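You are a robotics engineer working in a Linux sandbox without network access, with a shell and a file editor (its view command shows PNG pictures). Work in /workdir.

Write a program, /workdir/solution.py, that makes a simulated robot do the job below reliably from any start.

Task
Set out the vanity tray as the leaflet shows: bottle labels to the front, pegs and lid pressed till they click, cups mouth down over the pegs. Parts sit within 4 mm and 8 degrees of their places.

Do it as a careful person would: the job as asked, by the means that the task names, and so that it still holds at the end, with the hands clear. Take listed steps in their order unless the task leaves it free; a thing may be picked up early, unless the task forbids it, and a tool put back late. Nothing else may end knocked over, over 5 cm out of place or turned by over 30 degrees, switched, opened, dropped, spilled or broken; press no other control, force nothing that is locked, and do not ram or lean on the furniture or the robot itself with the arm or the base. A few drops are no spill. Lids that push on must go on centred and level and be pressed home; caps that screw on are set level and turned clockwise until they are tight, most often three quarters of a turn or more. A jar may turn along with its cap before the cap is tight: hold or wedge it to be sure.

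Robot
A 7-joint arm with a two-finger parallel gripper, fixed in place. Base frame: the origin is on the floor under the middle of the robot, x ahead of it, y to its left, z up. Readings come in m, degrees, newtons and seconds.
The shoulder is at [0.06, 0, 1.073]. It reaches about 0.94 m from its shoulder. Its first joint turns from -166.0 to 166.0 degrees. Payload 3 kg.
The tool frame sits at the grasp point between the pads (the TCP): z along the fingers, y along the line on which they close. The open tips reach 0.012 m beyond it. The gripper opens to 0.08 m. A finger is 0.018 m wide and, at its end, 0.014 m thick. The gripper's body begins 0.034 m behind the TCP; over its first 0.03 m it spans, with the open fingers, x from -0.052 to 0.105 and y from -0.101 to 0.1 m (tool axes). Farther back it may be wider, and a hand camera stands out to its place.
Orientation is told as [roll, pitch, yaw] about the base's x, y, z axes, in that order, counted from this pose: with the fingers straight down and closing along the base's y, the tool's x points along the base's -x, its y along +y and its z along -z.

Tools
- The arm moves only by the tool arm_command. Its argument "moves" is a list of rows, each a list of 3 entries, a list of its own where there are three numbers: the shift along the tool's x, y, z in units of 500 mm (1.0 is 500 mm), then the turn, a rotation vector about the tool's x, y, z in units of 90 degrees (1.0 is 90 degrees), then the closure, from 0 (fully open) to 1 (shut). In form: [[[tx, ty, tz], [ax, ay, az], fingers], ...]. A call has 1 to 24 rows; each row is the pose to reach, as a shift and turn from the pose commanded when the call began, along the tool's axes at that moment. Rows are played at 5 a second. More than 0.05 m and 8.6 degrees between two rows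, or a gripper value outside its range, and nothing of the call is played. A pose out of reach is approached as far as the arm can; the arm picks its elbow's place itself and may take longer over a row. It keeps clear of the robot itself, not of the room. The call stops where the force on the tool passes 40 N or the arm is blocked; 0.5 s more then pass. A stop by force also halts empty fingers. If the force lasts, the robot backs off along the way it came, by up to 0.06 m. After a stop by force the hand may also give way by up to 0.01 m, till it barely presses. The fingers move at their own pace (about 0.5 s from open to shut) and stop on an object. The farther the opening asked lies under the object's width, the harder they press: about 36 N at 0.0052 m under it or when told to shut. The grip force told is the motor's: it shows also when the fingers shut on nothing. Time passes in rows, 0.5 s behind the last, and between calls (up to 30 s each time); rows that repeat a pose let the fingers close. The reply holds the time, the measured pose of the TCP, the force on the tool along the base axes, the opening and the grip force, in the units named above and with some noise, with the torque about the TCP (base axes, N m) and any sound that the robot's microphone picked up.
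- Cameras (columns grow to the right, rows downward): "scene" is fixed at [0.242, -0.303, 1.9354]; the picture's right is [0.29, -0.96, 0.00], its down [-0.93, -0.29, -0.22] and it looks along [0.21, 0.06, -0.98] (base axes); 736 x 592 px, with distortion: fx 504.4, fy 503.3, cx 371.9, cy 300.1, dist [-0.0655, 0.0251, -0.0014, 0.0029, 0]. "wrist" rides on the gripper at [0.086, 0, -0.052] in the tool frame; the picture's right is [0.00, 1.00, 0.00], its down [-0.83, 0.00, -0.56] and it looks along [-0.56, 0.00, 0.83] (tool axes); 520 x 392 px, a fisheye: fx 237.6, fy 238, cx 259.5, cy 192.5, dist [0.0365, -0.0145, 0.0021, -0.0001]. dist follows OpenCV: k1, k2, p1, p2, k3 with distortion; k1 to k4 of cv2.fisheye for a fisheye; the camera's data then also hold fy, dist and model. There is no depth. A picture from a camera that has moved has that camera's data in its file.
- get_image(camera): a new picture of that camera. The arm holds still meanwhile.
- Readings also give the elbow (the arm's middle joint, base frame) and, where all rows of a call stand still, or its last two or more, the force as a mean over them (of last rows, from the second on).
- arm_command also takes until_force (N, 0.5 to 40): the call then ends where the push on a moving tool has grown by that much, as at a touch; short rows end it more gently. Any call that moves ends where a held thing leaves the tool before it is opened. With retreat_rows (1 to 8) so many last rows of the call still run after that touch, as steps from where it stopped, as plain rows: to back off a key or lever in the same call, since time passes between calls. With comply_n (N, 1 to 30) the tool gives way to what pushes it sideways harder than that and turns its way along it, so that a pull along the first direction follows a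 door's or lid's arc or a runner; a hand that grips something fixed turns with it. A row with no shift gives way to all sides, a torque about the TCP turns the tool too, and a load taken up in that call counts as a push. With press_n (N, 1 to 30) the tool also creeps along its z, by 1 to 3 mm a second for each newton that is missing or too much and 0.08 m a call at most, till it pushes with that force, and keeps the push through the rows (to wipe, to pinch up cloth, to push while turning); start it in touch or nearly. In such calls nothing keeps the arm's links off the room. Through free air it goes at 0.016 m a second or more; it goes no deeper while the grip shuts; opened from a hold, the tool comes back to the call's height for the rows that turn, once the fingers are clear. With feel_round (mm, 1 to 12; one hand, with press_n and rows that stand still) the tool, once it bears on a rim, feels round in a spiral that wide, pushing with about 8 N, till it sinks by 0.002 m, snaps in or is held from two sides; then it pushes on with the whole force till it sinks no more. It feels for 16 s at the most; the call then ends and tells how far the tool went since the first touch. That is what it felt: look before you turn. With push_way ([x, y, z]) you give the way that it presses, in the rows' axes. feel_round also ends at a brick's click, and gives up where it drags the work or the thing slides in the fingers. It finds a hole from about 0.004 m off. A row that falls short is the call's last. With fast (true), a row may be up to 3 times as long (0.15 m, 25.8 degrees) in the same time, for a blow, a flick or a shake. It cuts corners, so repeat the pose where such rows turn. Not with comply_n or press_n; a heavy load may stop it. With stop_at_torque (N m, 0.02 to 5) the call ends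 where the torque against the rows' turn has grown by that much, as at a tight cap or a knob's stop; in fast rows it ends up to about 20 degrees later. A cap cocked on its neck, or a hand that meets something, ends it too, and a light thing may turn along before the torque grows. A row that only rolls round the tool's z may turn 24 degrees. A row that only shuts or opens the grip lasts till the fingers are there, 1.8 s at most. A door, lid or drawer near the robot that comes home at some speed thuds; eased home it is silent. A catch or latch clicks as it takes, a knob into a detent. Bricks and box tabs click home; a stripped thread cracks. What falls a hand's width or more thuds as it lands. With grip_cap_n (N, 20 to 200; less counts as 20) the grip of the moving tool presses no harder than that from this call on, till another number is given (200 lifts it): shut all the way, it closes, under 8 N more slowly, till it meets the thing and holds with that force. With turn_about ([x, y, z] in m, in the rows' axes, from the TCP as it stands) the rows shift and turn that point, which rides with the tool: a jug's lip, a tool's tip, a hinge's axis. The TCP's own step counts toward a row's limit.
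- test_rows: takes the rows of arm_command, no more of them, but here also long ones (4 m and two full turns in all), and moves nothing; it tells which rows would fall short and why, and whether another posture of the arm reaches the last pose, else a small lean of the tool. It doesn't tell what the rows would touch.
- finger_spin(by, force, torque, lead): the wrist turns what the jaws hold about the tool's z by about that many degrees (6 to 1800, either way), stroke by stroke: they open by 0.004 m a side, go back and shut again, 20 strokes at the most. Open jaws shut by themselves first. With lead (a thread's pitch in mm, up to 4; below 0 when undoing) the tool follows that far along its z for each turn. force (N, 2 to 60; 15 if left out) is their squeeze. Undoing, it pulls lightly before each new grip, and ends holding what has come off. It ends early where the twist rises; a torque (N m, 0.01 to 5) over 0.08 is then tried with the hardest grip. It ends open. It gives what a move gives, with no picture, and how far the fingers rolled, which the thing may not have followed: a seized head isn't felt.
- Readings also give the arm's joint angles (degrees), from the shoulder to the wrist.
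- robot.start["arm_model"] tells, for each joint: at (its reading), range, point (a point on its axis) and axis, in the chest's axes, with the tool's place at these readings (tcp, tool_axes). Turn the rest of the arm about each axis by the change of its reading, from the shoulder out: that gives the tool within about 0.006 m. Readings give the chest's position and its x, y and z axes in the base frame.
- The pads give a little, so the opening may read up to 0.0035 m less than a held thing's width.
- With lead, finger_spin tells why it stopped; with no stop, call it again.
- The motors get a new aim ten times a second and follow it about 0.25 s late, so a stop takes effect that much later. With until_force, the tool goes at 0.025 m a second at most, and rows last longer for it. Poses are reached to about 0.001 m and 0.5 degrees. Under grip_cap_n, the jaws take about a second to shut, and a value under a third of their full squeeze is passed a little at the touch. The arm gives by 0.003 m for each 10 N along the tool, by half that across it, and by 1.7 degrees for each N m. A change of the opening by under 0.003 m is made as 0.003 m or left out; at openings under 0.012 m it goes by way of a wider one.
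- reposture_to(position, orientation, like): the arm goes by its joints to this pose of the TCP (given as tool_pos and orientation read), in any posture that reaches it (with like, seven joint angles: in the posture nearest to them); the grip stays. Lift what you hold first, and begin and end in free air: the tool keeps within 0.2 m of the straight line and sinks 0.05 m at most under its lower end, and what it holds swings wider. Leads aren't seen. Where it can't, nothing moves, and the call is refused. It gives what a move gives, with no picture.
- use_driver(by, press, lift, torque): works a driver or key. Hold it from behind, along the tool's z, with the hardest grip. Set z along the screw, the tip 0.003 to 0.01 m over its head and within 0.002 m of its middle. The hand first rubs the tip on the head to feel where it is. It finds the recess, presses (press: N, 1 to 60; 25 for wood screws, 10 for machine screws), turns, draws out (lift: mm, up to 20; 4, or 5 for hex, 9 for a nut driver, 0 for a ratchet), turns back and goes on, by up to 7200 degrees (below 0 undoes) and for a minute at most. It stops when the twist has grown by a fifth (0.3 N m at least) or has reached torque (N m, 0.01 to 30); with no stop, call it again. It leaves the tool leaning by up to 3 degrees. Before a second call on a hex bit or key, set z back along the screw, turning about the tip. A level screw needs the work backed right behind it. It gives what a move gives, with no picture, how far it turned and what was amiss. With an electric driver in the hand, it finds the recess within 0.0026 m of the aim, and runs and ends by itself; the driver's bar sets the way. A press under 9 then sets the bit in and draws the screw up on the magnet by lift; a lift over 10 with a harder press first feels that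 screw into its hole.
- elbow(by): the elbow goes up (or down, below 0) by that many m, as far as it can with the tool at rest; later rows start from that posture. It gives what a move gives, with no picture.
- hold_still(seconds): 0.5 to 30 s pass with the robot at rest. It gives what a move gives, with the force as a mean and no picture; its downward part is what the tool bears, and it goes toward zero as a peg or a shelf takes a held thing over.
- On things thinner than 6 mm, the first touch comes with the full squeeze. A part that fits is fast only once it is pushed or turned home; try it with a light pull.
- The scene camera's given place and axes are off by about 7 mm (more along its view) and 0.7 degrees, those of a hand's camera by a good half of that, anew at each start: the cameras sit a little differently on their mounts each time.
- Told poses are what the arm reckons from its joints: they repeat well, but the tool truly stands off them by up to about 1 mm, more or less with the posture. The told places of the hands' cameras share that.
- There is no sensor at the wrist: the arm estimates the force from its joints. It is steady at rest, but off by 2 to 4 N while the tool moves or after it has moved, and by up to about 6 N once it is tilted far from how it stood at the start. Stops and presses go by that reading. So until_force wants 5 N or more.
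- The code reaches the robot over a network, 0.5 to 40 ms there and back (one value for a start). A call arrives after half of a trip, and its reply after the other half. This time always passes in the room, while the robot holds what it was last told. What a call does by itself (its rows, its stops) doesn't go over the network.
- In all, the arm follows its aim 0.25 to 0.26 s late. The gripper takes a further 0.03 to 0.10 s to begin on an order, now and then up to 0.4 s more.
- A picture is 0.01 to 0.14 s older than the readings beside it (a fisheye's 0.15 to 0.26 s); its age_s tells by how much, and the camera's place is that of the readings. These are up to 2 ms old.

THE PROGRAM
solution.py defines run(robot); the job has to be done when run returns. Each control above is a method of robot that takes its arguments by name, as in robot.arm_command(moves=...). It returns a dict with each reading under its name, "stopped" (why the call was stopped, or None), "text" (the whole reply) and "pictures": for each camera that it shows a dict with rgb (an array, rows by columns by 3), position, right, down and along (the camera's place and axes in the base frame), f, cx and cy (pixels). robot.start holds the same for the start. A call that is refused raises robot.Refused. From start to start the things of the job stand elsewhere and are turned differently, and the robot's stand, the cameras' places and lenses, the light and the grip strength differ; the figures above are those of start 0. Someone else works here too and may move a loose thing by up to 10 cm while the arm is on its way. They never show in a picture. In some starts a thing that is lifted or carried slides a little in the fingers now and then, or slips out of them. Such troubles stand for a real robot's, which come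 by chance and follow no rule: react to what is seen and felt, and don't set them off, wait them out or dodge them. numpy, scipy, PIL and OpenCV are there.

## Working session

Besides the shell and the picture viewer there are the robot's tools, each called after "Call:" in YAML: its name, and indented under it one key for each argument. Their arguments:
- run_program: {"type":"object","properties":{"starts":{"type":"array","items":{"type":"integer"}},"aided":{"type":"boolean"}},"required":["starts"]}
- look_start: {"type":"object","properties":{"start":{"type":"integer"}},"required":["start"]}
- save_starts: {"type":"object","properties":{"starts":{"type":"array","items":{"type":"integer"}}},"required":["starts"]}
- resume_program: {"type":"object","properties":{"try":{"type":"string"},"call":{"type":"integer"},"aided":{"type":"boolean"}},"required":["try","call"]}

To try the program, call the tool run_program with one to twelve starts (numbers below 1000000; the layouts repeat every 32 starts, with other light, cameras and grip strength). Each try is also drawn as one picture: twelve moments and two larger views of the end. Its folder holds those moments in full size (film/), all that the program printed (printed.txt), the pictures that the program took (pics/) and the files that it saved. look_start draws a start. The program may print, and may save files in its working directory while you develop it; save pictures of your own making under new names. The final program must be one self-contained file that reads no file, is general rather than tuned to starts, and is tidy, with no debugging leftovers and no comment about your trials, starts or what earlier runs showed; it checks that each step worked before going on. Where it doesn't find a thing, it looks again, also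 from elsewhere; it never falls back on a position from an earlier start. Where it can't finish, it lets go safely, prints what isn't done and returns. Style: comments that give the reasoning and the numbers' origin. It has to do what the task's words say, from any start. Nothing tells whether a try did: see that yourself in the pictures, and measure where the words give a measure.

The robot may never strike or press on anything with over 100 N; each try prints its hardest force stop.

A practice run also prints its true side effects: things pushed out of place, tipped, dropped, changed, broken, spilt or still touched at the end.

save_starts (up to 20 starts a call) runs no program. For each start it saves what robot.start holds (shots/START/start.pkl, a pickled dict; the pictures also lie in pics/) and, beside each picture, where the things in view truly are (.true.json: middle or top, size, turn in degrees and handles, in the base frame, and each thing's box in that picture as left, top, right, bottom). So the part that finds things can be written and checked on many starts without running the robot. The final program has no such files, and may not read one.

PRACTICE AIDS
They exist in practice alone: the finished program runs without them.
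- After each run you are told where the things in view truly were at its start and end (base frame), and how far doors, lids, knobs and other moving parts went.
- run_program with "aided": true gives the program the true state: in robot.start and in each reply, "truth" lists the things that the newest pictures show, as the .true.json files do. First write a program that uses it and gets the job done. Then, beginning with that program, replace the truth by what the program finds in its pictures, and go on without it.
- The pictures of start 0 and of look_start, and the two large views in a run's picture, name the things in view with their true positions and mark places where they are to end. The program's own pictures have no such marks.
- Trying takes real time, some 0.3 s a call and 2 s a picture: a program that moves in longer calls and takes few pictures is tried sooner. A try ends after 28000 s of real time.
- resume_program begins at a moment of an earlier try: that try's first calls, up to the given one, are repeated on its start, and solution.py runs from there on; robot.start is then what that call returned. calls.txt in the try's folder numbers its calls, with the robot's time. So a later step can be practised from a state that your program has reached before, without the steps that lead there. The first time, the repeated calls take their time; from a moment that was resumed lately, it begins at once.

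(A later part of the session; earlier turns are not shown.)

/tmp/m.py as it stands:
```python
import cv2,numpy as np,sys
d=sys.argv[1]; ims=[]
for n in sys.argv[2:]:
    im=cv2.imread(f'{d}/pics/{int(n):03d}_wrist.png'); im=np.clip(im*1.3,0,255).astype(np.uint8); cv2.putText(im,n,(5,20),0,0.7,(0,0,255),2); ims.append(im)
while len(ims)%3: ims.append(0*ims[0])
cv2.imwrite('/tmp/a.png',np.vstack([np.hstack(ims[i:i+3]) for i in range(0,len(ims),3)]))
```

Call:
run_program:
  starts: [22,23,24,25,26,27,28,29,30,31]
  aided: false

```text
start 22: the program ran to its end; ended at 980 s after 573 calls; force stops 0; side effects: none; picture: runs/044_start22/film.png
truly, at the start (base frame, m): hand wash dispenser middle [0.486, 0.196, 0.835], turned -50.0 degrees; amenity caddy middle [0.708, -0.041, 0.771], turned -86.0 degrees; shower cap carton middle [0.64, 0.078, 0.79], turned -31.0 degrees; cotton bud carton middle [0.593, 0.211, 0.79], turned -15.0 degrees; teal dental kit middle [0.534, 0.085, 0.84], turned -2.0 degrees; comb carton middle [0.494, 0.086, 0.82], turned -2.0 degrees; orange dental kit middle [0.46, 0.087, 0.84], turned -2.0 degrees; welcome sign middle [0.297, 0.092, 0.785], turned -2.0 degrees; rinse cup middle [0.43, -0.6, 0.782], turned -90.0 degrees; rinse cup middle [0.538, -0.64, 0.782], turned 55.0 degrees; shampoo miniature middle [0.371, -0.298, 0.781], turned -71.0 degrees; conditioner miniature middle [0.331, -0.013, 0.781], turned 86.0 degrees; shower gel miniature middle [0.253, -0.32, 0.781], turned 13.0 degrees; body lotion miniature middle [0.297, -0.373, 0.781], turned -67.0 degrees; china soap dish middle [0.334, -0.101, 0.751], turned 46.0 degrees; lavender soap middle [0.432, -0.016, 0.75], turned -137.0 degrees
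truly, at the end (base frame, m): hand wash dispenser middle [0.54, -0.126, 0.845], turned -89.0 degrees; amenity caddy middle [0.544, -0.226, 0.781], turned -90.0 degrees; shower cap carton middle [0.531, -0.202, 0.805], turned -90.0 degrees; cotton bud carton middle [0.531, -0.248, 0.805], turned -90.0 degrees; teal dental kit middle [0.557, -0.195, 0.85], turned -90.0 degrees; comb carton middle [0.557, -0.227, 0.83], turned -90.0 degrees; orange dental kit middle [0.557, -0.257, 0.85], turned -90.0 degrees; welcome sign middle [0.452, -0.444, 0.79], turned -90.0 degrees; rinse cup middle [0.545, -0.474, 0.792], turned -89.0 degrees; rinse cup middle [0.545, -0.394, 0.792], turned 54.0 degrees; shampoo miniature middle [0.454, -0.215, 0.791], turned -90.0 degrees; conditioner miniature middle [0.454, -0.26, 0.791], turned -90.0 degrees; shower gel miniature middle [0.454, -0.305, 0.791], turned -91.0 degrees; body lotion miniature middle [0.454, -0.35, 0.791], turned -90.0 degrees; china soap dish middle [0.455, -0.136, 0.761], turned -90.0 degrees; lavender soap middle [0.456, -0.136, 0.774], turned -90.0 degrees
caddy: the caddy slipped out of the fingers.
The tray is set out.

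start 23: the program ran to its end; ended at 841 s after 534 calls; force stops 0; side effects: none; picture: runs/044_start23/film.png
truly, at the start (base frame, m): hand wash dispenser middle [0.608, 0.46, 0.835], turned -73.0 degrees; amenity caddy middle [0.178, 0.618, 0.771], turned 95.0 degrees; shower cap carton middle [0.325, 0.443, 0.79], turned -164.0 degrees; cotton bud carton middle [0.093, 0.481, 0.79], turned 82.0 degrees; teal dental kit middle [0.317, 0.591, 0.84], turned 44.0 degrees; comb carton middle [0.289, 0.564, 0.82], turned 44.0 degrees; orange dental kit middle [0.264, 0.54, 0.84], turned 44.0 degrees; welcome sign middle [0.147, 0.426, 0.785], turned 44.0 degrees; rinse cup middle [0.699, 0.019, 0.782], turned -39.0 degrees; rinse cup middle [0.812, 0.083, 0.782], turned -53.0 degrees; shampoo miniature middle [0.488, 0.006, 0.781], turned -72.0 degrees; conditioner miniature middle [0.285, 0.236, 0.781], turned -143.0 degrees; shower gel miniature middle [0.561, 0.029, 0.781], turned 169.0 degrees; body lotion miniature middle [0.396, 0.121, 0.781], turned 124.0 degrees; china soap dish middle [0.22, 0.29, 0.751], turned -13.0 degrees; lavender soap middle [0.266, 0.17, 0.75], turned -50.0 degrees
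truly, at the end (base frame, m): hand wash dispenser middle [0.435, 0.4, 0.845], turned -49.0 degrees; amenity caddy middle [0.509, 0.332, 0.781], turned -46.0 degrees; shower cap carton middle [0.484, 0.341, 0.805], turned 134.0 degrees; cotton bud carton middle [0.515, 0.307, 0.805], turned 134.0 degrees; teal dental kit middle [0.497, 0.363, 0.85], turned -45.0 degrees; comb carton middle [0.518, 0.34, 0.83], turned -46.0 degrees; orange dental kit middle [0.54, 0.319, 0.85], turned -45.0 degrees; welcome sign middle [0.598, 0.112, 0.79], turned -45.0 degrees; rinse cup middle [0.686, 0.156, 0.792], turned -39.0 degrees; rinse cup middle [0.628, 0.213, 0.792], turned -53.0 degrees; shampoo miniature middle [0.438, 0.275, 0.791], turned -44.0 degrees; conditioner miniature middle [0.47, 0.244, 0.791], turned -45.0 degrees; shower gel miniature middle [0.502, 0.212, 0.791], turned -46.0 degrees; body lotion miniature middle [0.533, 0.18, 0.791], turned -42.0 degrees; china soap dish middle [0.382, 0.333, 0.761], turned 135.0 degrees; lavender soap middle [0.382, 0.333, 0.774], turned -45.0 degrees
The tray is set out.

start 24: the program ran to its end; ended at 779 s after 486 calls; force stops 0; side effects: none; picture: runs/044_start24/film.png
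truly, at the start (base frame, m): hand wash dispenser middle [0.564, 0.598, 0.835], turned -128.0 degrees; amenity caddy middle [0.603, 0.352, 0.771], turned 41.0 degrees; shower cap carton middle [0.806, 0.384, 0.79], turned -136.0 degrees; cotton bud carton middle [0.351, 0.408, 0.79], turned 44.0 degrees; teal dental kit middle [0.67, 0.46, 0.84], turned 0.0 degrees; comb carton middle [0.63, 0.46, 0.82], turned 0.0 degrees; orange dental kit middle [0.596, 0.46, 0.84], turned 0.0 degrees; welcome sign middle [0.433, 0.459, 0.785], turned 0.0 degrees; rinse cup middle [0.543, -0.247, 0.782], turned -95.0 degrees; rinse cup middle [0.711, -0.256, 0.782], turned -94.0 degrees; shampoo miniature middle [0.457, 0.1, 0.781], turned 62.0 degrees; conditioner miniature middle [0.431, -0.006, 0.781], turned -160.0 degrees; shower gel miniature middle [0.365, -0.3, 0.781], turned 75.0 degrees; body lotion miniature middle [0.404, 0.118, 0.781], turned 167.0 degrees; china soap dish middle [0.436, 0.337, 0.751], turned 115.0 degrees; lavender soap middle [0.461, 0.196, 0.75], turned -51.0 degrees
truly, at the end (base frame, m): hand wash dispenser middle [0.64, 0.226, 0.845], turned -91.0 degrees; amenity caddy middle [0.644, 0.124, 0.781], turned -90.0 degrees; shower cap carton middle [0.631, 0.148, 0.805], turned -90.0 degrees; cotton bud carton middle [0.631, 0.102, 0.805], turned 90.0 degrees; teal dental kit middle [0.658, 0.155, 0.85], turned -90.0 degrees; comb carton middle [0.657, 0.124, 0.83], turned -90.0 degrees; orange dental kit middle [0.657, 0.092, 0.85], turned -90.0 degrees; welcome sign middle [0.552, -0.094, 0.79], turned -90.0 degrees; rinse cup middle [0.645, -0.043, 0.792], turned -96.0 degrees; rinse cup middle [0.645, -0.124, 0.792], turned -94.0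 degrees; shampoo miniature middle [0.554, 0.135, 0.791], turned -88.0 degrees; conditioner miniature middle [0.555, 0.09, 0.791], turned -90.0 degrees; shower gel miniature middle [0.554, 0.046, 0.791], turned -87.0 degrees; body lotion miniature middle [0.555, 0.0, 0.791], turned -90.0 degrees; china soap dish middle [0.555, 0.215, 0.761], turned 90.0 degrees; lavender soap middle [0.555, 0.215, 0.774], turned 90.0 degrees
The tray is set out.

start 25: the program ran to its end; ended at 2330 s after 1181 calls; force stops 0; side effects: none; picture: runs/044_start25/film.png
truly, at the start (base frame, m): hand wash dispenser middle [0.351, 0.354, 0.835], turned -177.0 degrees; amenity caddy middle [0.405, 0.479, 0.771], turned -63.0 degrees; shower cap carton middle [0.204, 0.581, 0.79], turned -162.0 degrees; cotton bud carton middle [0.437, 0.604, 0.79], turned 70.0 degrees; teal dental kit middle [0.396, 0.622, 0.84], turned 45.0 degrees; comb carton middle [0.368, 0.594, 0.82], turned 45.0 degrees; orange dental kit middle [0.344, 0.57, 0.84], turned 45.0 degrees; welcome sign middle [0.229, 0.454, 0.785], turned 45.0 degrees; rinse cup middle [0.792, 0.002, 0.782], turned 70.0 degrees; rinse cup middle [0.94, 0.161, 0.782], turned -73.0 degrees; shampoo miniature middle [0.567, 0.083, 0.781], turned -133.0 degrees; conditioner miniature middle [0.759, 0.349, 0.781], turned 64.0 degrees; shower gel miniature middle [0.496, 0.139, 0.781], turned -151.0 degrees; body lotion miniature middle [0.463, 0.198, 0.781], turned -171.0 degrees; china soap dish middle [0.594, 0.609, 0.751], turned 131.0 degrees; lavender soap middle [0.429, 0.278, 0.75], turned 149.0 degrees
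truly, at the end (base frame, m): hand wash dispenser middle [0.542, 0.435, 0.845], turned -45.0 degrees; amenity caddy middle [0.617, 0.367, 0.781], turned -45.0 degrees; shower cap carton middle [0.592, 0.374, 0.805], turned 135.0 degrees; cotton bud carton middle [0.624, 0.341, 0.805], turned 135.0 degrees; teal dental kit middle [0.654, 0.495, 0.76], turned -45.0 degrees; comb carton middle [0.626, 0.375, 0.83], turned -45.0 degrees; orange dental kit middle [0.647, 0.354, 0.85], turned -45.0 degrees; welcome sign middle [0.705, 0.147, 0.79], turned -45.0 degrees; rinse cup middle [0.792, 0.192, 0.792], turned 69.0 degrees; rinse cup middle [0.94, 0.161, 0.782], turned -73.0 degrees; shampoo miniature middle [0.544, 0.311, 0.791], turned -45.0 degrees; conditioner miniature middle [0.577, 0.279, 0.791], turned -44.0 degrees; shower gel miniature middle [0.608, 0.247, 0.791], turned -41.0 degrees; body lotion miniature middle [0.639, 0.215, 0.791], turned -41.0 degrees; china soap dish middle [0.489, 0.369, 0.761], turned 135.0 degrees; lavender soap middle [0.488, 0.369, 0.774], turned -44.0 degrees
left peg: the left peg slipped out of the fingers.
left peg: the left peg slipped out of the fingers.
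left peg: the left peg does not go in.
left peg: held as it is now, it leaves the hand no room.
left peg: the fingers did not close on the left peg.
dispenser: the dispenser does not go in.
dispenser: the dispenser does not go in.
There is no way to take the left peg and set it in.
There is no way to take the left peg and set it in.
Not done: left peg, left cup.

start 26: the program ran to its end; ended at 831 s after 513 calls; force stops 0; side effects: none; picture: runs/044_start26/film.png
truly, at the start (base frame, m): hand wash dispenser middle [0.394, 0.287, 0.835], turned -45.0 degrees; amenity caddy middle [0.242, 0.521, 0.771], turned -140.0 degrees; shower cap carton middle [0.616, 0.456, 0.79], turned -114.0 degrees; cotton bud carton middle [0.413, 0.61, 0.79], turned 117.0 degrees; teal dental kit middle [0.424, 0.487, 0.84], turned 45.0 degrees; comb carton middle [0.396, 0.459, 0.82], turned 45.0 degrees; orange dental kit middle [0.372, 0.435, 0.84], turned 45.0 degrees; welcome sign middle [0.258, 0.319, 0.785], turned 45.0 degrees; rinse cup middle [0.806, -0.114, 0.782], turned -48.0 degrees; rinse cup middle [0.933, -0.076, 0.782], turned 170.0 degrees; shampoo miniature middle [0.517, 0.067, 0.781], turned -37.0 degrees; conditioner miniature middle [0.567, -0.001, 0.781], turned 25.0 degrees; shower gel miniature middle [0.661, -0.143, 0.781], turned -131.0 degrees; body lotion miniature middle [0.469, 0.036, 0.781], turned -17.0 degrees; china soap dish middle [0.291, 0.201, 0.751], turned -40.0 degrees; lavender soap middle [0.378, 0.174, 0.75], turned 57.0 degrees
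truly, at the end (base frame, m): hand wash dispenser middle [0.542, 0.294, 0.845], turned -43.0 degrees; amenity caddy middle [0.615, 0.226, 0.781], turned -45.0 degrees; shower cap carton middle [0.589, 0.234, 0.805], turned -45.0 degrees; cotton bud carton middle [0.622, 0.2, 0.805], turned 134.0 degrees; teal dental kit middle [0.603, 0.256, 0.85], turned -45.0 degrees; comb carton middle [0.625, 0.234, 0.83], turned -45.0 degrees; orange dental kit middle [0.646, 0.212, 0.85], turned -45.0 degrees; welcome sign middle [0.705, 0.006, 0.79], turned -45.0 degrees; rinse cup middle [0.792, 0.05, 0.792], turned -48.0 degrees; rinse cup middle [0.734, 0.107, 0.792], turned 169.0 degrees; shampoo miniature middle [0.544, 0.17, 0.791], turned -45.0 degrees; conditioner miniature middle [0.576, 0.138, 0.791], turned -45.0 degrees; shower gel miniature middle [0.609, 0.106, 0.791], turned -45.0 degrees; body lotion miniature middle [0.64, 0.073, 0.791], turned -46.0 degrees; china soap dish middle [0.489, 0.226, 0.761], turned 135.0 degrees; lavender soap middle [0.488, 0.227, 0.774], turned -45.0 degrees
The tray is set out.

start 27: the program ran to its end; ended at 1272 s after 836 calls; force stops 0; side effects: none; picture: runs/044_start27/film.png
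truly, at the start (base frame, m): hand wash dispenser middle [0.625, 0.619, 0.835], turned -39.0 degrees; amenity caddy middle [0.379, 0.499, 0.771], turned 43.0 degrees; shower cap carton middle [0.28, 0.492, 0.79], turned -123.0 degrees; cotton bud carton middle [0.18, 0.649, 0.79], turned 155.0 degrees; teal dental kit middle [0.325, 0.622, 0.84], turned 45.0 degrees; comb carton middle [0.297, 0.594, 0.82], turned 45.0 degrees; orange dental kit middle [0.273, 0.57, 0.84], turned 45.0 degrees; welcome sign middle [0.158, 0.454, 0.785], turned 45.0 degrees; rinse cup middle [0.707, 0.02, 0.782], turned -63.0 degrees; rinse cup middle [0.863, 0.105, 0.782], turned -57.0 degrees; shampoo miniature middle [0.443, 0.112, 0.781], turned -125.0 degrees; conditioner miniature middle [0.284, 0.229, 0.781], turned 83.0 degrees; shower gel miniature middle [0.552, 0.094, 0.781], turned -173.0 degrees; body lotion miniature middle [0.47, 0.19, 0.781], turned 22.0 degrees; china soap dish middle [0.26, 0.377, 0.751], turned -111.0 degrees; lavender soap middle [0.333, 0.276, 0.75], turned -42.0 degrees
truly, at the end (base frame, m): hand wash dispenser middle [0.471, 0.436, 0.845], turned -46.0 degrees; amenity caddy middle [0.544, 0.367, 0.781], turned -45.0 degrees; shower cap carton middle [0.518, 0.374, 0.805], turned -45.0 degrees; cotton bud carton middle [0.552, 0.342, 0.805], turned 135.0 degrees; teal dental kit middle [0.531, 0.398, 0.85], turned -45.0 degrees; comb carton middle [0.554, 0.376, 0.83], turned -45.0 degrees; orange dental kit middle [0.576, 0.355, 0.85], turned -45.0 degrees; welcome sign middle [0.635, 0.147, 0.795], turned -46.0 degrees; rinse cup middle [0.721, 0.191, 0.792], turned -62.0 degrees; rinse cup middle [0.663, 0.249, 0.792], turned -59.0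 degrees; shampoo miniature middle [0.474, 0.311, 0.791], turned -45.0 degrees; conditioner miniature middle [0.506, 0.279, 0.791], turned -45.0 degrees; shower gel miniature middle [0.537, 0.247, 0.791], turned -45.0 degrees; body lotion miniature middle [0.569, 0.215, 0.791], turned -44.0 degrees; china soap dish middle [0.418, 0.368, 0.761], turned 135.0 degrees; lavender soap middle [0.418, 0.367, 0.774], turned 135.0 degrees
sign: the sign does not go in.
While putting the sign back: the sign does not go in.
The tray is set out.

start 28: the program ran to its end; ended at 838 s after 534 calls; force stops 0; side effects: none; picture: runs/044_start28/film.png
truly, at the start (base frame, m): hand wash dispenser middle [0.662, -0.034, 0.835], turned 13.0 degrees; amenity caddy middle [0.44, 0.027, 0.771], turned -9.0 degrees; shower cap carton middle [0.629, 0.045, 0.79], turned -171.0 degrees; cotton bud carton middle [0.686, 0.099, 0.79], turned 98.0 degrees; teal dental kit middle [0.565, 0.135, 0.84], turned -2.0 degrees; comb carton middle [0.525, 0.137, 0.82], turned -2.0 degrees; orange dental kit middle [0.491, 0.138, 0.84], turned -2.0 degrees; welcome sign middle [0.328, 0.143, 0.785], turned -2.0 degrees; rinse cup middle [0.446, -0.583, 0.782], turned -113.0 degrees; rinse cup middle [0.601, -0.578, 0.782], turned -118.0 degrees; shampoo miniature middle [0.308, -0.067, 0.781], turned 109.0 degrees; conditioner miniature middle [0.276, -0.135, 0.781], turned 102.0 degrees; shower gel miniature middle [0.339, -0.389, 0.781], turned 145.0 degrees; body lotion miniature middle [0.369, -0.18, 0.781], turned -88.0 degrees; china soap dish middle [0.541, 0.254, 0.751], turned -118.0 degrees; lavender soap middle [0.323, 0.005, 0.75], turned 18.0 degrees
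truly, at the end (base frame, m): hand wash dispenser middle [0.541, -0.075, 0.845], turned -89.0 degrees; amenity caddy middle [0.545, -0.176, 0.781], turned -90.0 degrees; shower cap carton middle [0.533, -0.152, 0.805], turned -90.0 degrees; cotton bud carton middle [0.531, -0.2, 0.805], turned 89.0 degrees; teal dental kit middle [0.559, -0.146, 0.85], turned -90.0 degrees; comb carton middle [0.558, -0.175, 0.83], turned -91.0 degrees; orange dental kit middle [0.559, -0.208, 0.85], turned -90.0 degrees; welcome sign middle [0.452, -0.394, 0.79], turned -90.0 degrees; rinse cup middle [0.544, -0.424, 0.792], turned -112.0 degrees; rinse cup middle [0.545, -0.344, 0.792], turned -102.0 degrees; shampoo miniature middle [0.455, -0.165, 0.791], turned -91.0 degrees; conditioner miniature middle [0.454, -0.21, 0.791], turned -90.0 degrees; shower gel miniature middle [0.454, -0.255, 0.791], turned -89.0 degrees; body lotion miniature middle [0.454, -0.3, 0.791], turned -89.0 degrees; china soap dish middle [0.455, -0.086, 0.761], turned 90.0 degrees; lavender soap middle [0.455, -0.085, 0.774], turned 90.0 degrees
conditioner: the conditioner slipped out of the fingers.
The tray is set out.

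start 29: the program ran to its end; ended at 855 s after 543 calls; force stops 0; side effects: none; picture: runs/044_start29/film.png
truly, at the start (base frame, m): hand wash dispenser middle [0.042, 0.665, 0.835], turned 113.0 degrees; amenity caddy middle [0.247, 0.58, 0.771], turned 54.0 degrees; shower cap carton middle [0.408, 0.745, 0.79], turned -30.0 degrees; cotton bud carton middle [0.289, 0.806, 0.79], turned -47.0 degrees; teal dental kit middle [0.208, 0.716, 0.84], turned 47.0 degrees; comb carton middle [0.18, 0.687, 0.82], turned 47.0 degrees; orange dental kit middle [0.157, 0.663, 0.84], turned 47.0 degrees; welcome sign middle [0.046, 0.543, 0.785], turned 47.0 degrees; rinse cup middle [0.642, 0.144, 0.782], turned -63.0 degrees; rinse cup middle [0.761, 0.19, 0.782], turned -110.0 degrees; shampoo miniature middle [0.49, 0.163, 0.781], turned -160.0 degrees; conditioner miniature middle [0.268, 0.277, 0.781], turned -131.0 degrees; shower gel miniature middle [0.698, -0.057, 0.781], turned 131.0 degrees; body lotion miniature middle [0.259, 0.395, 0.781], turned 73.0 degrees; china soap dish middle [0.126, 0.455, 0.751], turned 153.0 degrees; lavender soap middle [0.21, 0.352, 0.75], turned 65.0 degrees
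truly, at the end (base frame, m): hand wash dispenser middle [0.364, 0.542, 0.845], turned -46.0 degrees; amenity caddy middle [0.439, 0.473, 0.781], turned -46.0 degrees; shower cap carton middle [0.413, 0.481, 0.805], turned -46.0 degrees; cotton bud carton middle [0.445, 0.448, 0.805], turned -45.0 degrees; teal dental kit middle [0.426, 0.504, 0.85], turned -45.0 degrees; comb carton middle [0.449, 0.482, 0.83], turned -46.0 degrees; orange dental kit middle [0.47, 0.459, 0.85], turned -46.0 degrees; welcome sign middle [0.528, 0.253, 0.79], turned -45.0 degrees; rinse cup middle [0.615, 0.297, 0.792], turned -62.0 degrees; rinse cup middle [0.557, 0.355, 0.792], turned -110.0 degrees; shampoo miniature middle [0.368, 0.418, 0.791], turned -44.0 degrees; conditioner miniature middle [0.399, 0.385, 0.791], turned -45.0 degrees; shower gel miniature middle [0.431, 0.353, 0.791], turned -45.0 degrees; body lotion miniature middle [0.463, 0.321, 0.791], turned -44.0 degrees; china soap dish middle [0.312, 0.474, 0.761], turned 135.0 degrees; lavender soap middle [0.312, 0.474, 0.774], turned -45.0 degrees
The tray is set out.

start 30: the program ran to its end; ended at 980 s after 589 calls; force stops 0; side effects: none; picture: runs/044_start30/film.png
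truly, at the start (base frame, m): hand wash dispenser middle [0.029, 0.479, 0.835], turned 142.0 degrees; amenity caddy middle [0.279, 0.434, 0.771], turned -163.0 degrees; shower cap carton middle [0.376, 0.517, 0.79], turned 71.0 degrees; cotton bud carton middle [0.401, 0.601, 0.79], turned -96.0 degrees; teal dental kit middle [0.29, 0.587, 0.84], turned 45.0 degrees; comb carton middle [0.261, 0.559, 0.82], turned 45.0 degrees; orange dental kit middle [0.237, 0.535, 0.84], turned 45.0 degrees; welcome sign middle [0.123, 0.419, 0.785], turned 45.0 degrees; rinse cup middle [0.716, -0.043, 0.782], turned -45.0 degrees; rinse cup middle [0.828, 0.063, 0.782], turned -55.0 degrees; shampoo miniature middle [0.407, 0.198, 0.781], turned -42.0 degrees; conditioner miniature middle [0.406, 0.081, 0.781], turned 173.0 degrees; shower gel miniature middle [0.56, 0.027, 0.781], turned -165.0 degrees; body lotion miniature middle [0.463, 0.016, 0.781], turned 141.0 degrees; china soap dish middle [0.175, 0.295, 0.751], turned -44.0 degrees; lavender soap middle [0.273, 0.204, 0.75], turned 2.0 degrees
truly, at the end (base frame, m): hand wash dispenser middle [0.434, 0.4, 0.845], turned -46.0 degrees; amenity caddy middle [0.509, 0.332, 0.781], turned -45.0 degrees; shower cap carton middle [0.483, 0.339, 0.805], turned 135.0 degrees; cotton bud carton middle [0.516, 0.306, 0.805], turned 135.0 degrees; teal dental kit middle [0.497, 0.362, 0.85], turned -45.0 degrees; comb carton middle [0.518, 0.341, 0.83], turned -45.0 degrees; orange dental kit middle [0.541, 0.318, 0.85], turned -45.0 degrees; welcome sign middle [0.598, 0.112, 0.79], turned -45.0 degrees; rinse cup middle [0.684, 0.156, 0.792], turned -45.0 degrees; rinse cup middle [0.628, 0.213, 0.792], turned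 -57.0 degrees; shampoo miniature middle [0.438, 0.276, 0.791], turned -45.0 degrees; conditioner miniature middle [0.47, 0.243, 0.791], turned -44.0 degrees; shower gel miniature middle [0.502, 0.212, 0.791], turned -46.0 degrees; body lotion miniature middle [0.534, 0.179, 0.791], turned -47.0 degrees; china soap dish middle [0.383, 0.332, 0.761], turned 135.0 degrees; lavender soap middle [0.382, 0.332, 0.774], turned -45.0 degrees
shampoo: the shampoo slipped out of the fingers.
shower gel: the shower gel slipped out of the fingers.
The tray is set out.

start 31: the program ran to its end; ended at 776 s after 495 calls; force stops 0; side effects: none; picture: runs/044_start31/film.png
truly, at the start (base frame, m): hand wash dispenser middle [0.226, 0.727, 0.835], turned 70.0 degrees; amenity caddy middle [0.236, 0.364, 0.771], turned -175.0 degrees; shower cap carton middle [0.498, 0.59, 0.79], turned -162.0 degrees; cotton bud carton middle [0.139, 0.4, 0.79], turned -107.0 degrees; teal dental kit middle [0.29, 0.658, 0.84], turned 45.0 degrees; comb carton middle [0.261, 0.629, 0.82], turned 45.0 degrees; orange dental kit middle [0.237, 0.605, 0.84], turned 45.0 degrees; welcome sign middle [0.123, 0.489, 0.785], turned 45.0 degrees; rinse cup middle [0.658, 0.042, 0.782], turned -53.0 degrees; rinse cup middle [0.788, 0.167, 0.782], turned -42.0 degrees; shampoo miniature middle [0.4, 0.124, 0.781], turned -32.0 degrees; conditioner miniature middle [0.529, 0.12, 0.781], turned 153.0 degrees; shower gel miniature middle [0.586, 0.086, 0.781], turned -27.0 degrees; body lotion miniature middle [0.407, 0.249, 0.781], turned -4.0 degrees; china soap dish middle [0.082, 0.645, 0.751], turned -127.0 degrees; lavender soap middle [0.27, 0.235, 0.75], turned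 121.0 degrees
truly, at the end (base frame, m): hand wash dispenser middle [0.436, 0.47, 0.845], turned -42.0 degrees; amenity caddy middle [0.509, 0.402, 0.781], turned -45.0 degrees; shower cap carton middle [0.484, 0.409, 0.805], turned 135.0 degrees; cotton bud carton middle [0.516, 0.376, 0.805], turned -45.0 degrees; teal dental kit middle [0.496, 0.433, 0.85], turned -45.0 degrees; comb carton middle [0.518, 0.411, 0.83], turned -45.0 degrees; orange dental kit middle [0.54, 0.389, 0.85], turned -45.0 degrees; welcome sign middle [0.599, 0.182, 0.79], turned -45.0 degrees; rinse cup middle [0.686, 0.227, 0.792], turned -54.0 degrees; rinse cup middle [0.628, 0.284, 0.792], turned -42.0 degrees; shampoo miniature middle [0.438, 0.346, 0.791], turned -46.0 degrees; conditioner miniature middle [0.469, 0.315, 0.791], turned -45.0 degrees; shower gel miniature middle [0.502, 0.283, 0.791], turned -45.0 degrees; body lotion miniature middle [0.534, 0.25, 0.791], turned -46.0 degrees; china soap dish middle [0.383, 0.404, 0.761], turned 135.0 degrees; lavender soap middle [0.382, 0.404, 0.774], turned -45.0 degrees
The tray is set out.
```

```bash
cd /workdir && ls runs/044_start25 runs/044_start25/film | head -40; cat runs/044_start25/printed.txt; ls runs/044_start25/pics | wc -l; cat dev/m.py; cat dev/hook.py
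```

```text
runs/044_start25:
calls.txt
film
film.png
pics
printed.txt
solution.py

runs/044_start25/film:
00_0s.png
01_39s.png
02_117s.png
03_202s.png
04_368s.png
05_507s.png
06_815s.png
07_1120s.png
08_1381s.png
09_1646s.png
10_2025s.png
11_2330s.png
left peg: the left peg slipped out of the fingers.
left peg: the left peg slipped out of the fingers.
left peg: the left peg does not go in.
left peg: held as it is now, it leaves the hand no room.
left peg: the fingers did not close on the left peg.
dispenser: the dispenser does not go in.
dispenser: the dispenser does not go in.
There is no way to take the left peg and set it in.
There is no way to take the left peg and set it in.
Not done: left peg, left cup.
606
import cv2,numpy as np,sys,glob,os,pickle
d=sys.argv[1]; ims=[]
L=pickle.load(open(d+'/log.pkl','rb'))
fs=sorted(glob.glob(d+'/pics/*_wrist.png'),key=lambda f:int(os.path.basename(f).split('_')[0]))
metas=[m for m in L['pics'] if m['camera']=='wrist']; fs=fs[len(fs)-len(metas):]
by={m['call']:f for m,f in zip(metas,fs)}
for n in sys.argv[2:]:
    k=min(by,key=lambda c:abs(c-int(n)))
    im=cv2.imread(by[k]); im=np.clip(im*1.3,0,255).astype(np.uint8); cv2.putText(im,str(k),(5,20),0,0.7,(0,0,255),2); ims.append(im)
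while len(ims)%3: ims.append(0*ims[0])
cv2.imwrite('/tmp/a.png',np.vstack([np.hstack(ims[i:i+3]) for i in range(0,len(ims),3)]))


# ---- development logging (never in the final file)
import time as _time
_T = {}
import pickle as _pickle, traceback as _tb, base64 as _b64
_LOG = {"pics": [], "calls": [], "states": {}}
_STATE = None
_ONLY = []
_DROP = []
_DROPPING = []
#STATE
_TN={'caddy':'amenity caddy','dispenser':'hand wash dispenser','yellow carton':'shower cap carton','pink carton':'cotton bud carton','teal kit':'teal dental kit','orange kit':'orange dental kit','soap':'lavender soap','shampoo':'shampoo miniature','shower gel':'shower gel miniature','body lotion':'body lotion miniature','left cup':'rinse cup','right cup':'rinse cup','dish':'china soap dish','conditioner':'conditioner miniature','jar':'cotton pad jar','comb':'comb carton','sign':'welcome sign','left peg':'cup peg','right peg':'cup peg','lid':'wooden jar lid'}
_BASE = _STATE["call"] if _STATE else 0
def _n(): return _BASE + len(_LOG["calls"])
class _Spy:
    def __init__(s, r): s.r = r; s.start = _STATE["start"] if _STATE else r.start; s.Refused = r.Refused
    def __getattr__(s, n):
        def call(**kw):
            if len(_LOG["calls"]) > 1300 + 100 * _DROPS or sum(x.startswith("TROUBLE") for x in _NOTES) > 7 + 2 * _DROPS: raise SystemError("dev guard")
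            dropping = n == "arm_command" and _DROPPING and _DROPPING.pop()
            if dropping:
                rows = kw["moves"]; k = min(int(np.random.default_rng(_n()).choice([2, 2, 3, 3, 3, 4, 4, 5, 5, 6, 8, 12])), len(rows) - 5)
                wide = max(1 - (_JOB[0].arm.width + 0.012) / 0.08, 0)
                kw = dict(moves=rows[:k] + [[r[0], r[1], wide] for r in (rows[k], rows[k + 1], rows[k + 2], rows[k + 2])] + [rows[k + 2]] * 4)
            _t0 = _time.time(); out = getattr(s.r, n)(**kw); _e = _T.setdefault(n, [0, 0.0]); _e[0] += 1; _e[1] += _time.time() - _t0; out['wall'] = _time.time() - _t0
            if dropping: out["stopped"] = "DROPPED in row %d: the held thing left the tool" % k; note("   at", out["tool_pos"])
            j = _JOB[0]
            if n == "get_image":
                _LOG["pics"].append(dict(width=j.arm.width, tool=j.arm.tool, truth=out.get("truth"), call=_n() + 1, camera=kw["camera"],
                    poses={k: t.pose for k, t in j.world.things.items()}, holding=j.load and j.load.thing.name, held=j.load and j.load.pose))
            _LOG["calls"].append((n, kw, {k: v for k, v in out.items() if k not in ("pictures", "truth")}))
            if out.get("heard"): note("   HEARD", out["heard"], "call", _n())
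            if out.get("stopped") and "as much as was asked" not in out["stopped"] and "bears again" not in out["stopped"]: note("   STOPPED", out["stopped"][:70], "call", _n())
            return out
        return call
_JOB = []
_init = Job.__init__
def _init2(self, robot):
    _JOB.append(self); _init(self, robot)
    if _STATE:
        self.arm.state, self.arm.opening, self.arm.mount = _STATE["arm"]
        if "joint angles" in robot.r.start: self.arm.state = robot.r.start
        self.arm.aimed = self.arm.tool
        self.world.counter = _STATE["counter"]; self.world.extent = Delaunay(_STATE["extent"])
        for k, (p, host, seated, label) in _STATE["things"].items():
            t = self.world.things[k]; t.pose, t.host, t.seated, t.label = p, host and self.world.things[host], seated, label
        self.survey = lambda: None
Job.__init__ = _init2
_see = Job.see_to
def _see2(self, thing):
    if not thing.seated:
        w, a = self.world, self.arm
        st = {k: v for k, v in a.robot.start.items() if k not in ("pictures", "truth")}
        st["pictures"] = {"wrist": {k: v for k, v in a.robot.start["pictures"]["wrist"].items() if k != "rgb"}}
        _LOG["states"].setdefault(thing.name, dict(call=_n(), start=st, arm=({k: v for k, v in a.state.items() if k not in ("pictures", "truth")}, a.opening, a.mount),
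            counter=w.counter, extent=w.extent.points, things={k: (t.pose, t.host and t.host.name, t.seated, t.label) for k, t in w.things.items()}))
    if _ONLY and thing.name not in _ONLY: return
    _see(self, thing)
Job.see_to = _see2
_DROPS = len(_DROP)
_follow, _travel = Arm.follow, Job.travel
def _travel2(self, goal):
    if self.load and self.load.thing.name in _DROP:
        _DROP.remove(self.load.thing.name); _DROPPING.append(True)
    _travel(self, goal)
Job.travel = _travel2
_seek = Job.seek
def _seek2(self, thing):
    _seek(self, thing)
    found = thing.pose is not None
    for t in _LOG["pics"][-1].get("truth") or []:
        if t["name"] == _TN.get(thing.name) and "centre" in t: note("   TRUTH", thing.name, t["centre"], "tilt", t["tilt"], "yaw", t["yaw"], t["foot_top_z"], "err", 1000 * (thing.kind.middle(thing.pose) - t["centre"]) if found else None, "lean", round(lean_of(thing.pose) / DEG) if found else 0)
Job.seek = _seek2
_run = run
def run(robot):
    np.set_printoptions(precision=1, suppress=True, linewidth=200)
    _t0 = _time.time()
    try:
        _run(_Spy(robot))
    except Exception:
        print(_tb.format_exc()); raise
    finally:
        note('TIMES', round(_time.time() - _t0), 'cpu', round(_time.process_time()), {k: (v[0], round(v[1])) for k, v in _T.items()})
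        j = _JOB[0]
        _LOG.update(base=_BASE, mount=j.arm.mount, tray=j.world.tray.pose, counter=j.world.counter, start={k: v for k, v in j.arm.robot.start.items() if k != "pictures"},
                    end={k: (t.pose, t.seated) for k, t in j.world.things.items()})
        _pickle.dump(_LOG, open("log.pkl", "wb"))

_NOTES = []
def note(*w):
    _NOTES.append(" ".join(str(x) for x in w)); open("notes.txt", "w").write("\n".join(_NOTES) + "\n")
_LATE = []
_DROPS += len(_LATE)
_line = Job.line_up
def _line2(self, place, landed, feel):
    if place.host and self.load.thing.name in _LATE:
        _LATE.remove(self.load.thing.name)
        rng = np.random.default_rng(int(abs(self.arm.tool[0, 3]) * 1e5))
        self.arm.follow([shifted(self.arm.aimed, [*rng.uniform(-0.02, 0.02, 2), -0.012]) @ stepped([0, 0, 0, 0, (18 if tool_angles(self.arm.tool)[1] < 0 else -18) * DEG, 0])])
        self.arm.opening = self.arm.width + 0.012
        self.arm.follow([shifted(self.arm.aimed, [*rng.uniform(-0.02, 0.02, 2), 0])], stride=0.01)
        self.check_load()
    _line(self, place, landed, feel)
Job.line_up = _line2
```

View /workdir/runs/044_start25/film.png

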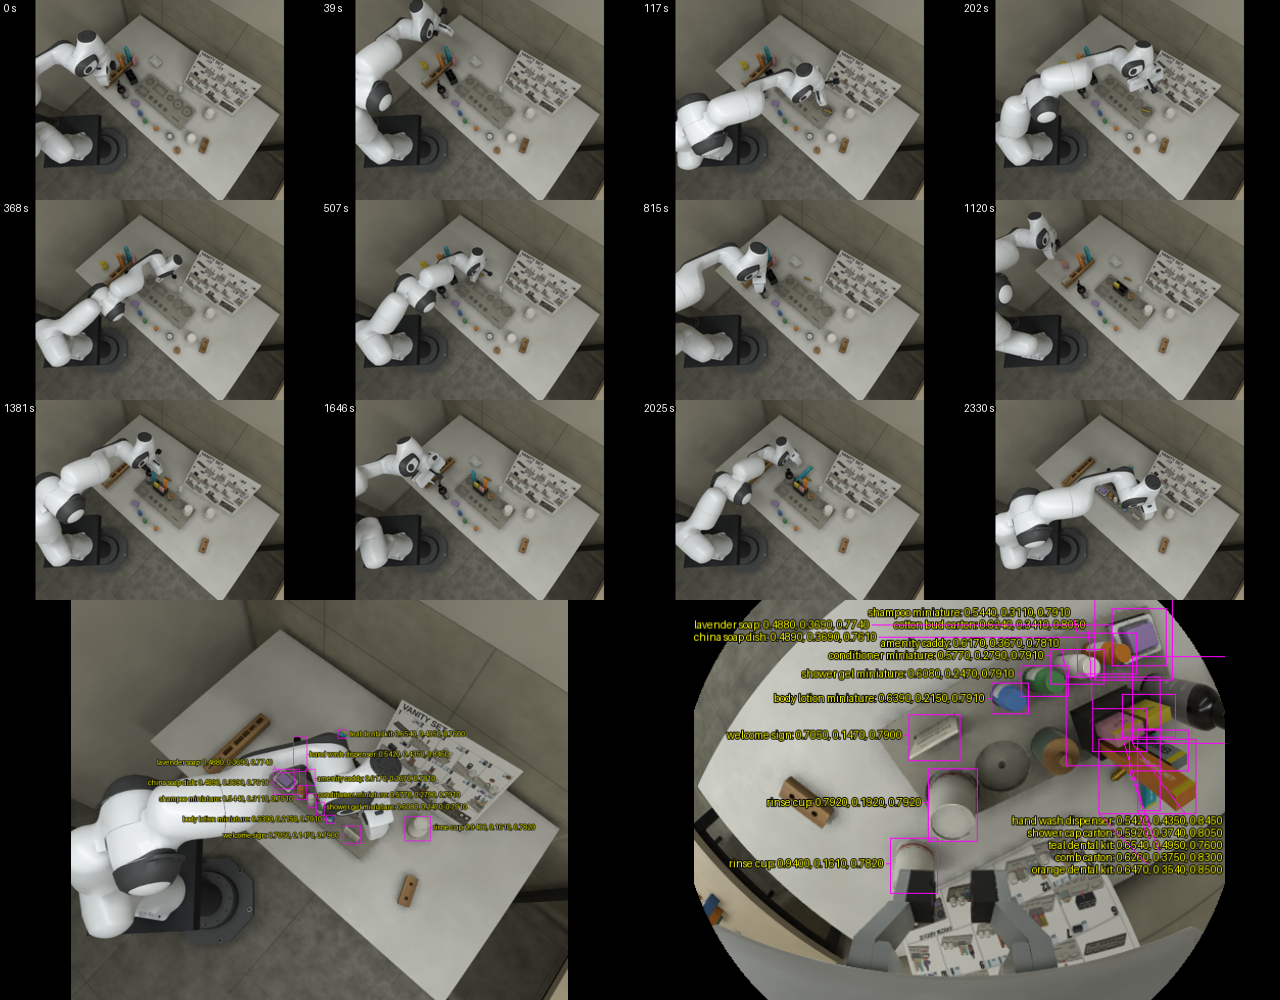

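View /workdir/runs/044_start27/film.png

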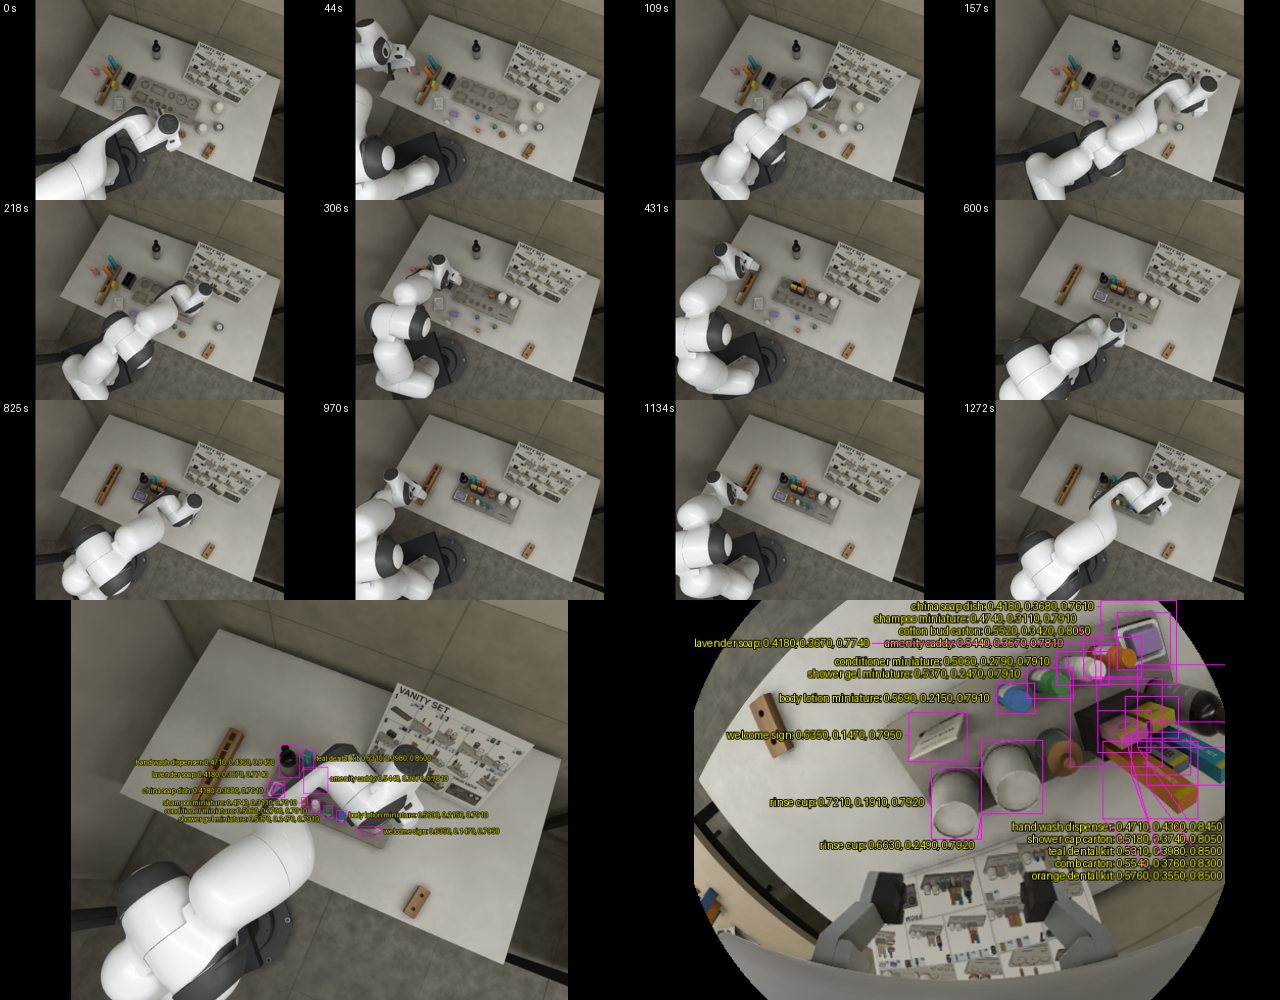

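```bash
cd /workdir && head -3 runs/044_start27/calls.txt; ls runs/044_start27/pics | tail -8; cat runs/044_start27/pics/$(ls runs/044_start27/pics | grep json | tail -1) | head -c 900; echo; awk 'NR>=490' runs/044_start27/calls.txt | cut -c1-170 | head -130
```

```text
1 1.4 s arm_command
2 3.8 s arm_command
3 3.8 s get_image
874_wrist.json
874_wrist.png
888_wrist.json
888_wrist.png
890_wrist.json
890_wrist.png
892_wrist.json
892_wrist.png
{"position": [0.561, 0.1496, 1.0695], "right": [-0.2868, 0.958, -0.0023], "down": [0.833, 0.2506, 0.4934], "along": [0.4732, 0.1396, -0.8698], "f": 237.6, "cx": 259.5, "cy": 192.5, "fy": 238.0, "dist": [0.0365, -0.0145, 0.0021, -0.0001], "model": "fisheye", "age_s": 0.18}
490 776.4 s arm_command
491 776.5 s get_image
492 777.5 s arm_command
493 777.5 s get_image
494 778.6 s arm_command
495 783.2 s arm_command
496 784.6 s arm_command
497 785.6 s arm_command
498 786.6 s arm_command
499 788.9 s arm_command
500 790.3 s arm_command
501 791.3 s arm_command
502 792.2 s arm_command
503 794.8 s arm_command
504 796.1 s arm_command
505 797.0 s arm_command
506 798.0 s arm_command
507 800.5 s arm_command
508 801.9 s arm_command
509 802.9 s arm_command
510 803.8 s arm_command
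511 805.8 s arm_command
512 807.2 s arm_command
513 808.1 s arm_command
514 809.4 s arm_command
515 809.4 s get_image
516 810.6 s arm_command
517 810.7 s get_image
518 811.8 s arm_command
519 815.9 s arm_command
520 817.3 s arm_command
521 818.2 s arm_command
522 819.3 s arm_command
523 821.6 s arm_command
524 823.0 s arm_command
525 823.9 s arm_command
526 825.2 s arm_command
527 825.2 s get_image
528 826.4 s arm_command
529 826.5 s get_image
530 827.6 s arm_command
531 831.8 s arm_command
532 833.2 s arm_command
533 834.1 s arm_command
534 835.2 s arm_command
535 837.6 s arm_command
536 839.0 s arm_command
537 840.0 s arm_command
538 841.2 s arm_command
539 841.2 s get_image
540 842.2 s arm_command
541 842.3 s get_image
542 843.5 s arm_command
543 848.0 s arm_command
544 849.4 s arm_command
545 850.3 s arm_command
546 851.4 s arm_command
547 853.7 s arm_command
548 855.3 s arm_command
549 856.2 s arm_command
550 857.4 s arm_command
551 857.5 s get_image
552 858.5 s arm_command
553 858.5 s get_image
554 859.6 s arm_command
555 863.9 s arm_command
556 865.2 s arm_command
557 866.1 s arm_command
558 867.2 s arm_command
559 870.0 s arm_command
560 871.4 s arm_command
561 872.3 s arm_command
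562 873.6 s arm_command
563 873.6 s get_image
564 874.8 s arm_command
565 874.9 s get_image
566 876.0 s arm_command
567 880.5 s arm_command
568 881.9 s arm_command
569 882.9 s arm_command
570 884.0 s arm_command
571 885.7 s arm_command
572 887.1 s arm_command
573 888.1 s arm_command
574 889.1 s arm_command
575 890.6 s arm_command
576 891.9 s arm_command
577 893.0 s arm_command
578 893.9 s arm_command
579 896.5 s arm_command
580 897.9 s arm_command
581 898.8 s arm_command
582 900.1 s arm_command
583 900.1 s get_image
584 901.1 s arm_command
585 901.2 s get_image
586 902.3 s arm_command
587 906.9 s arm_command
588 908.2 s arm_command
589 909.1 s arm_command
590 910.2 s arm_command
591 912.6 s arm_command
592 914.0 s arm_command
593 915.0 s arm_command
594 920.5 s arm_command
595 921.4 s arm_command
596 922.5 s arm_command
597 922.5 s get_image
598 923.7 s arm_command
599 923.8 s get_image
600 924.8 s arm_command
601 928.9 s arm_command
602 930.1 s arm_command
603 931.1 s arm_command
604 932.1 s arm_command
605 934.6 s arm_command
606 935.9 s arm_command
607 936.9 s arm_command
608 938.1 s arm_command
609 938.1 s get_image
610 939.1 s arm_command
611 939.2 s get_image
612 940.2 s arm_command
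613 944.7 s arm_command
614 946.0 s arm_command
615 946.9 s arm_command
616 948.0 s arm_command
617 950.5 s arm_command
618 951.9 s arm_command
619 952.8 s arm_command
```

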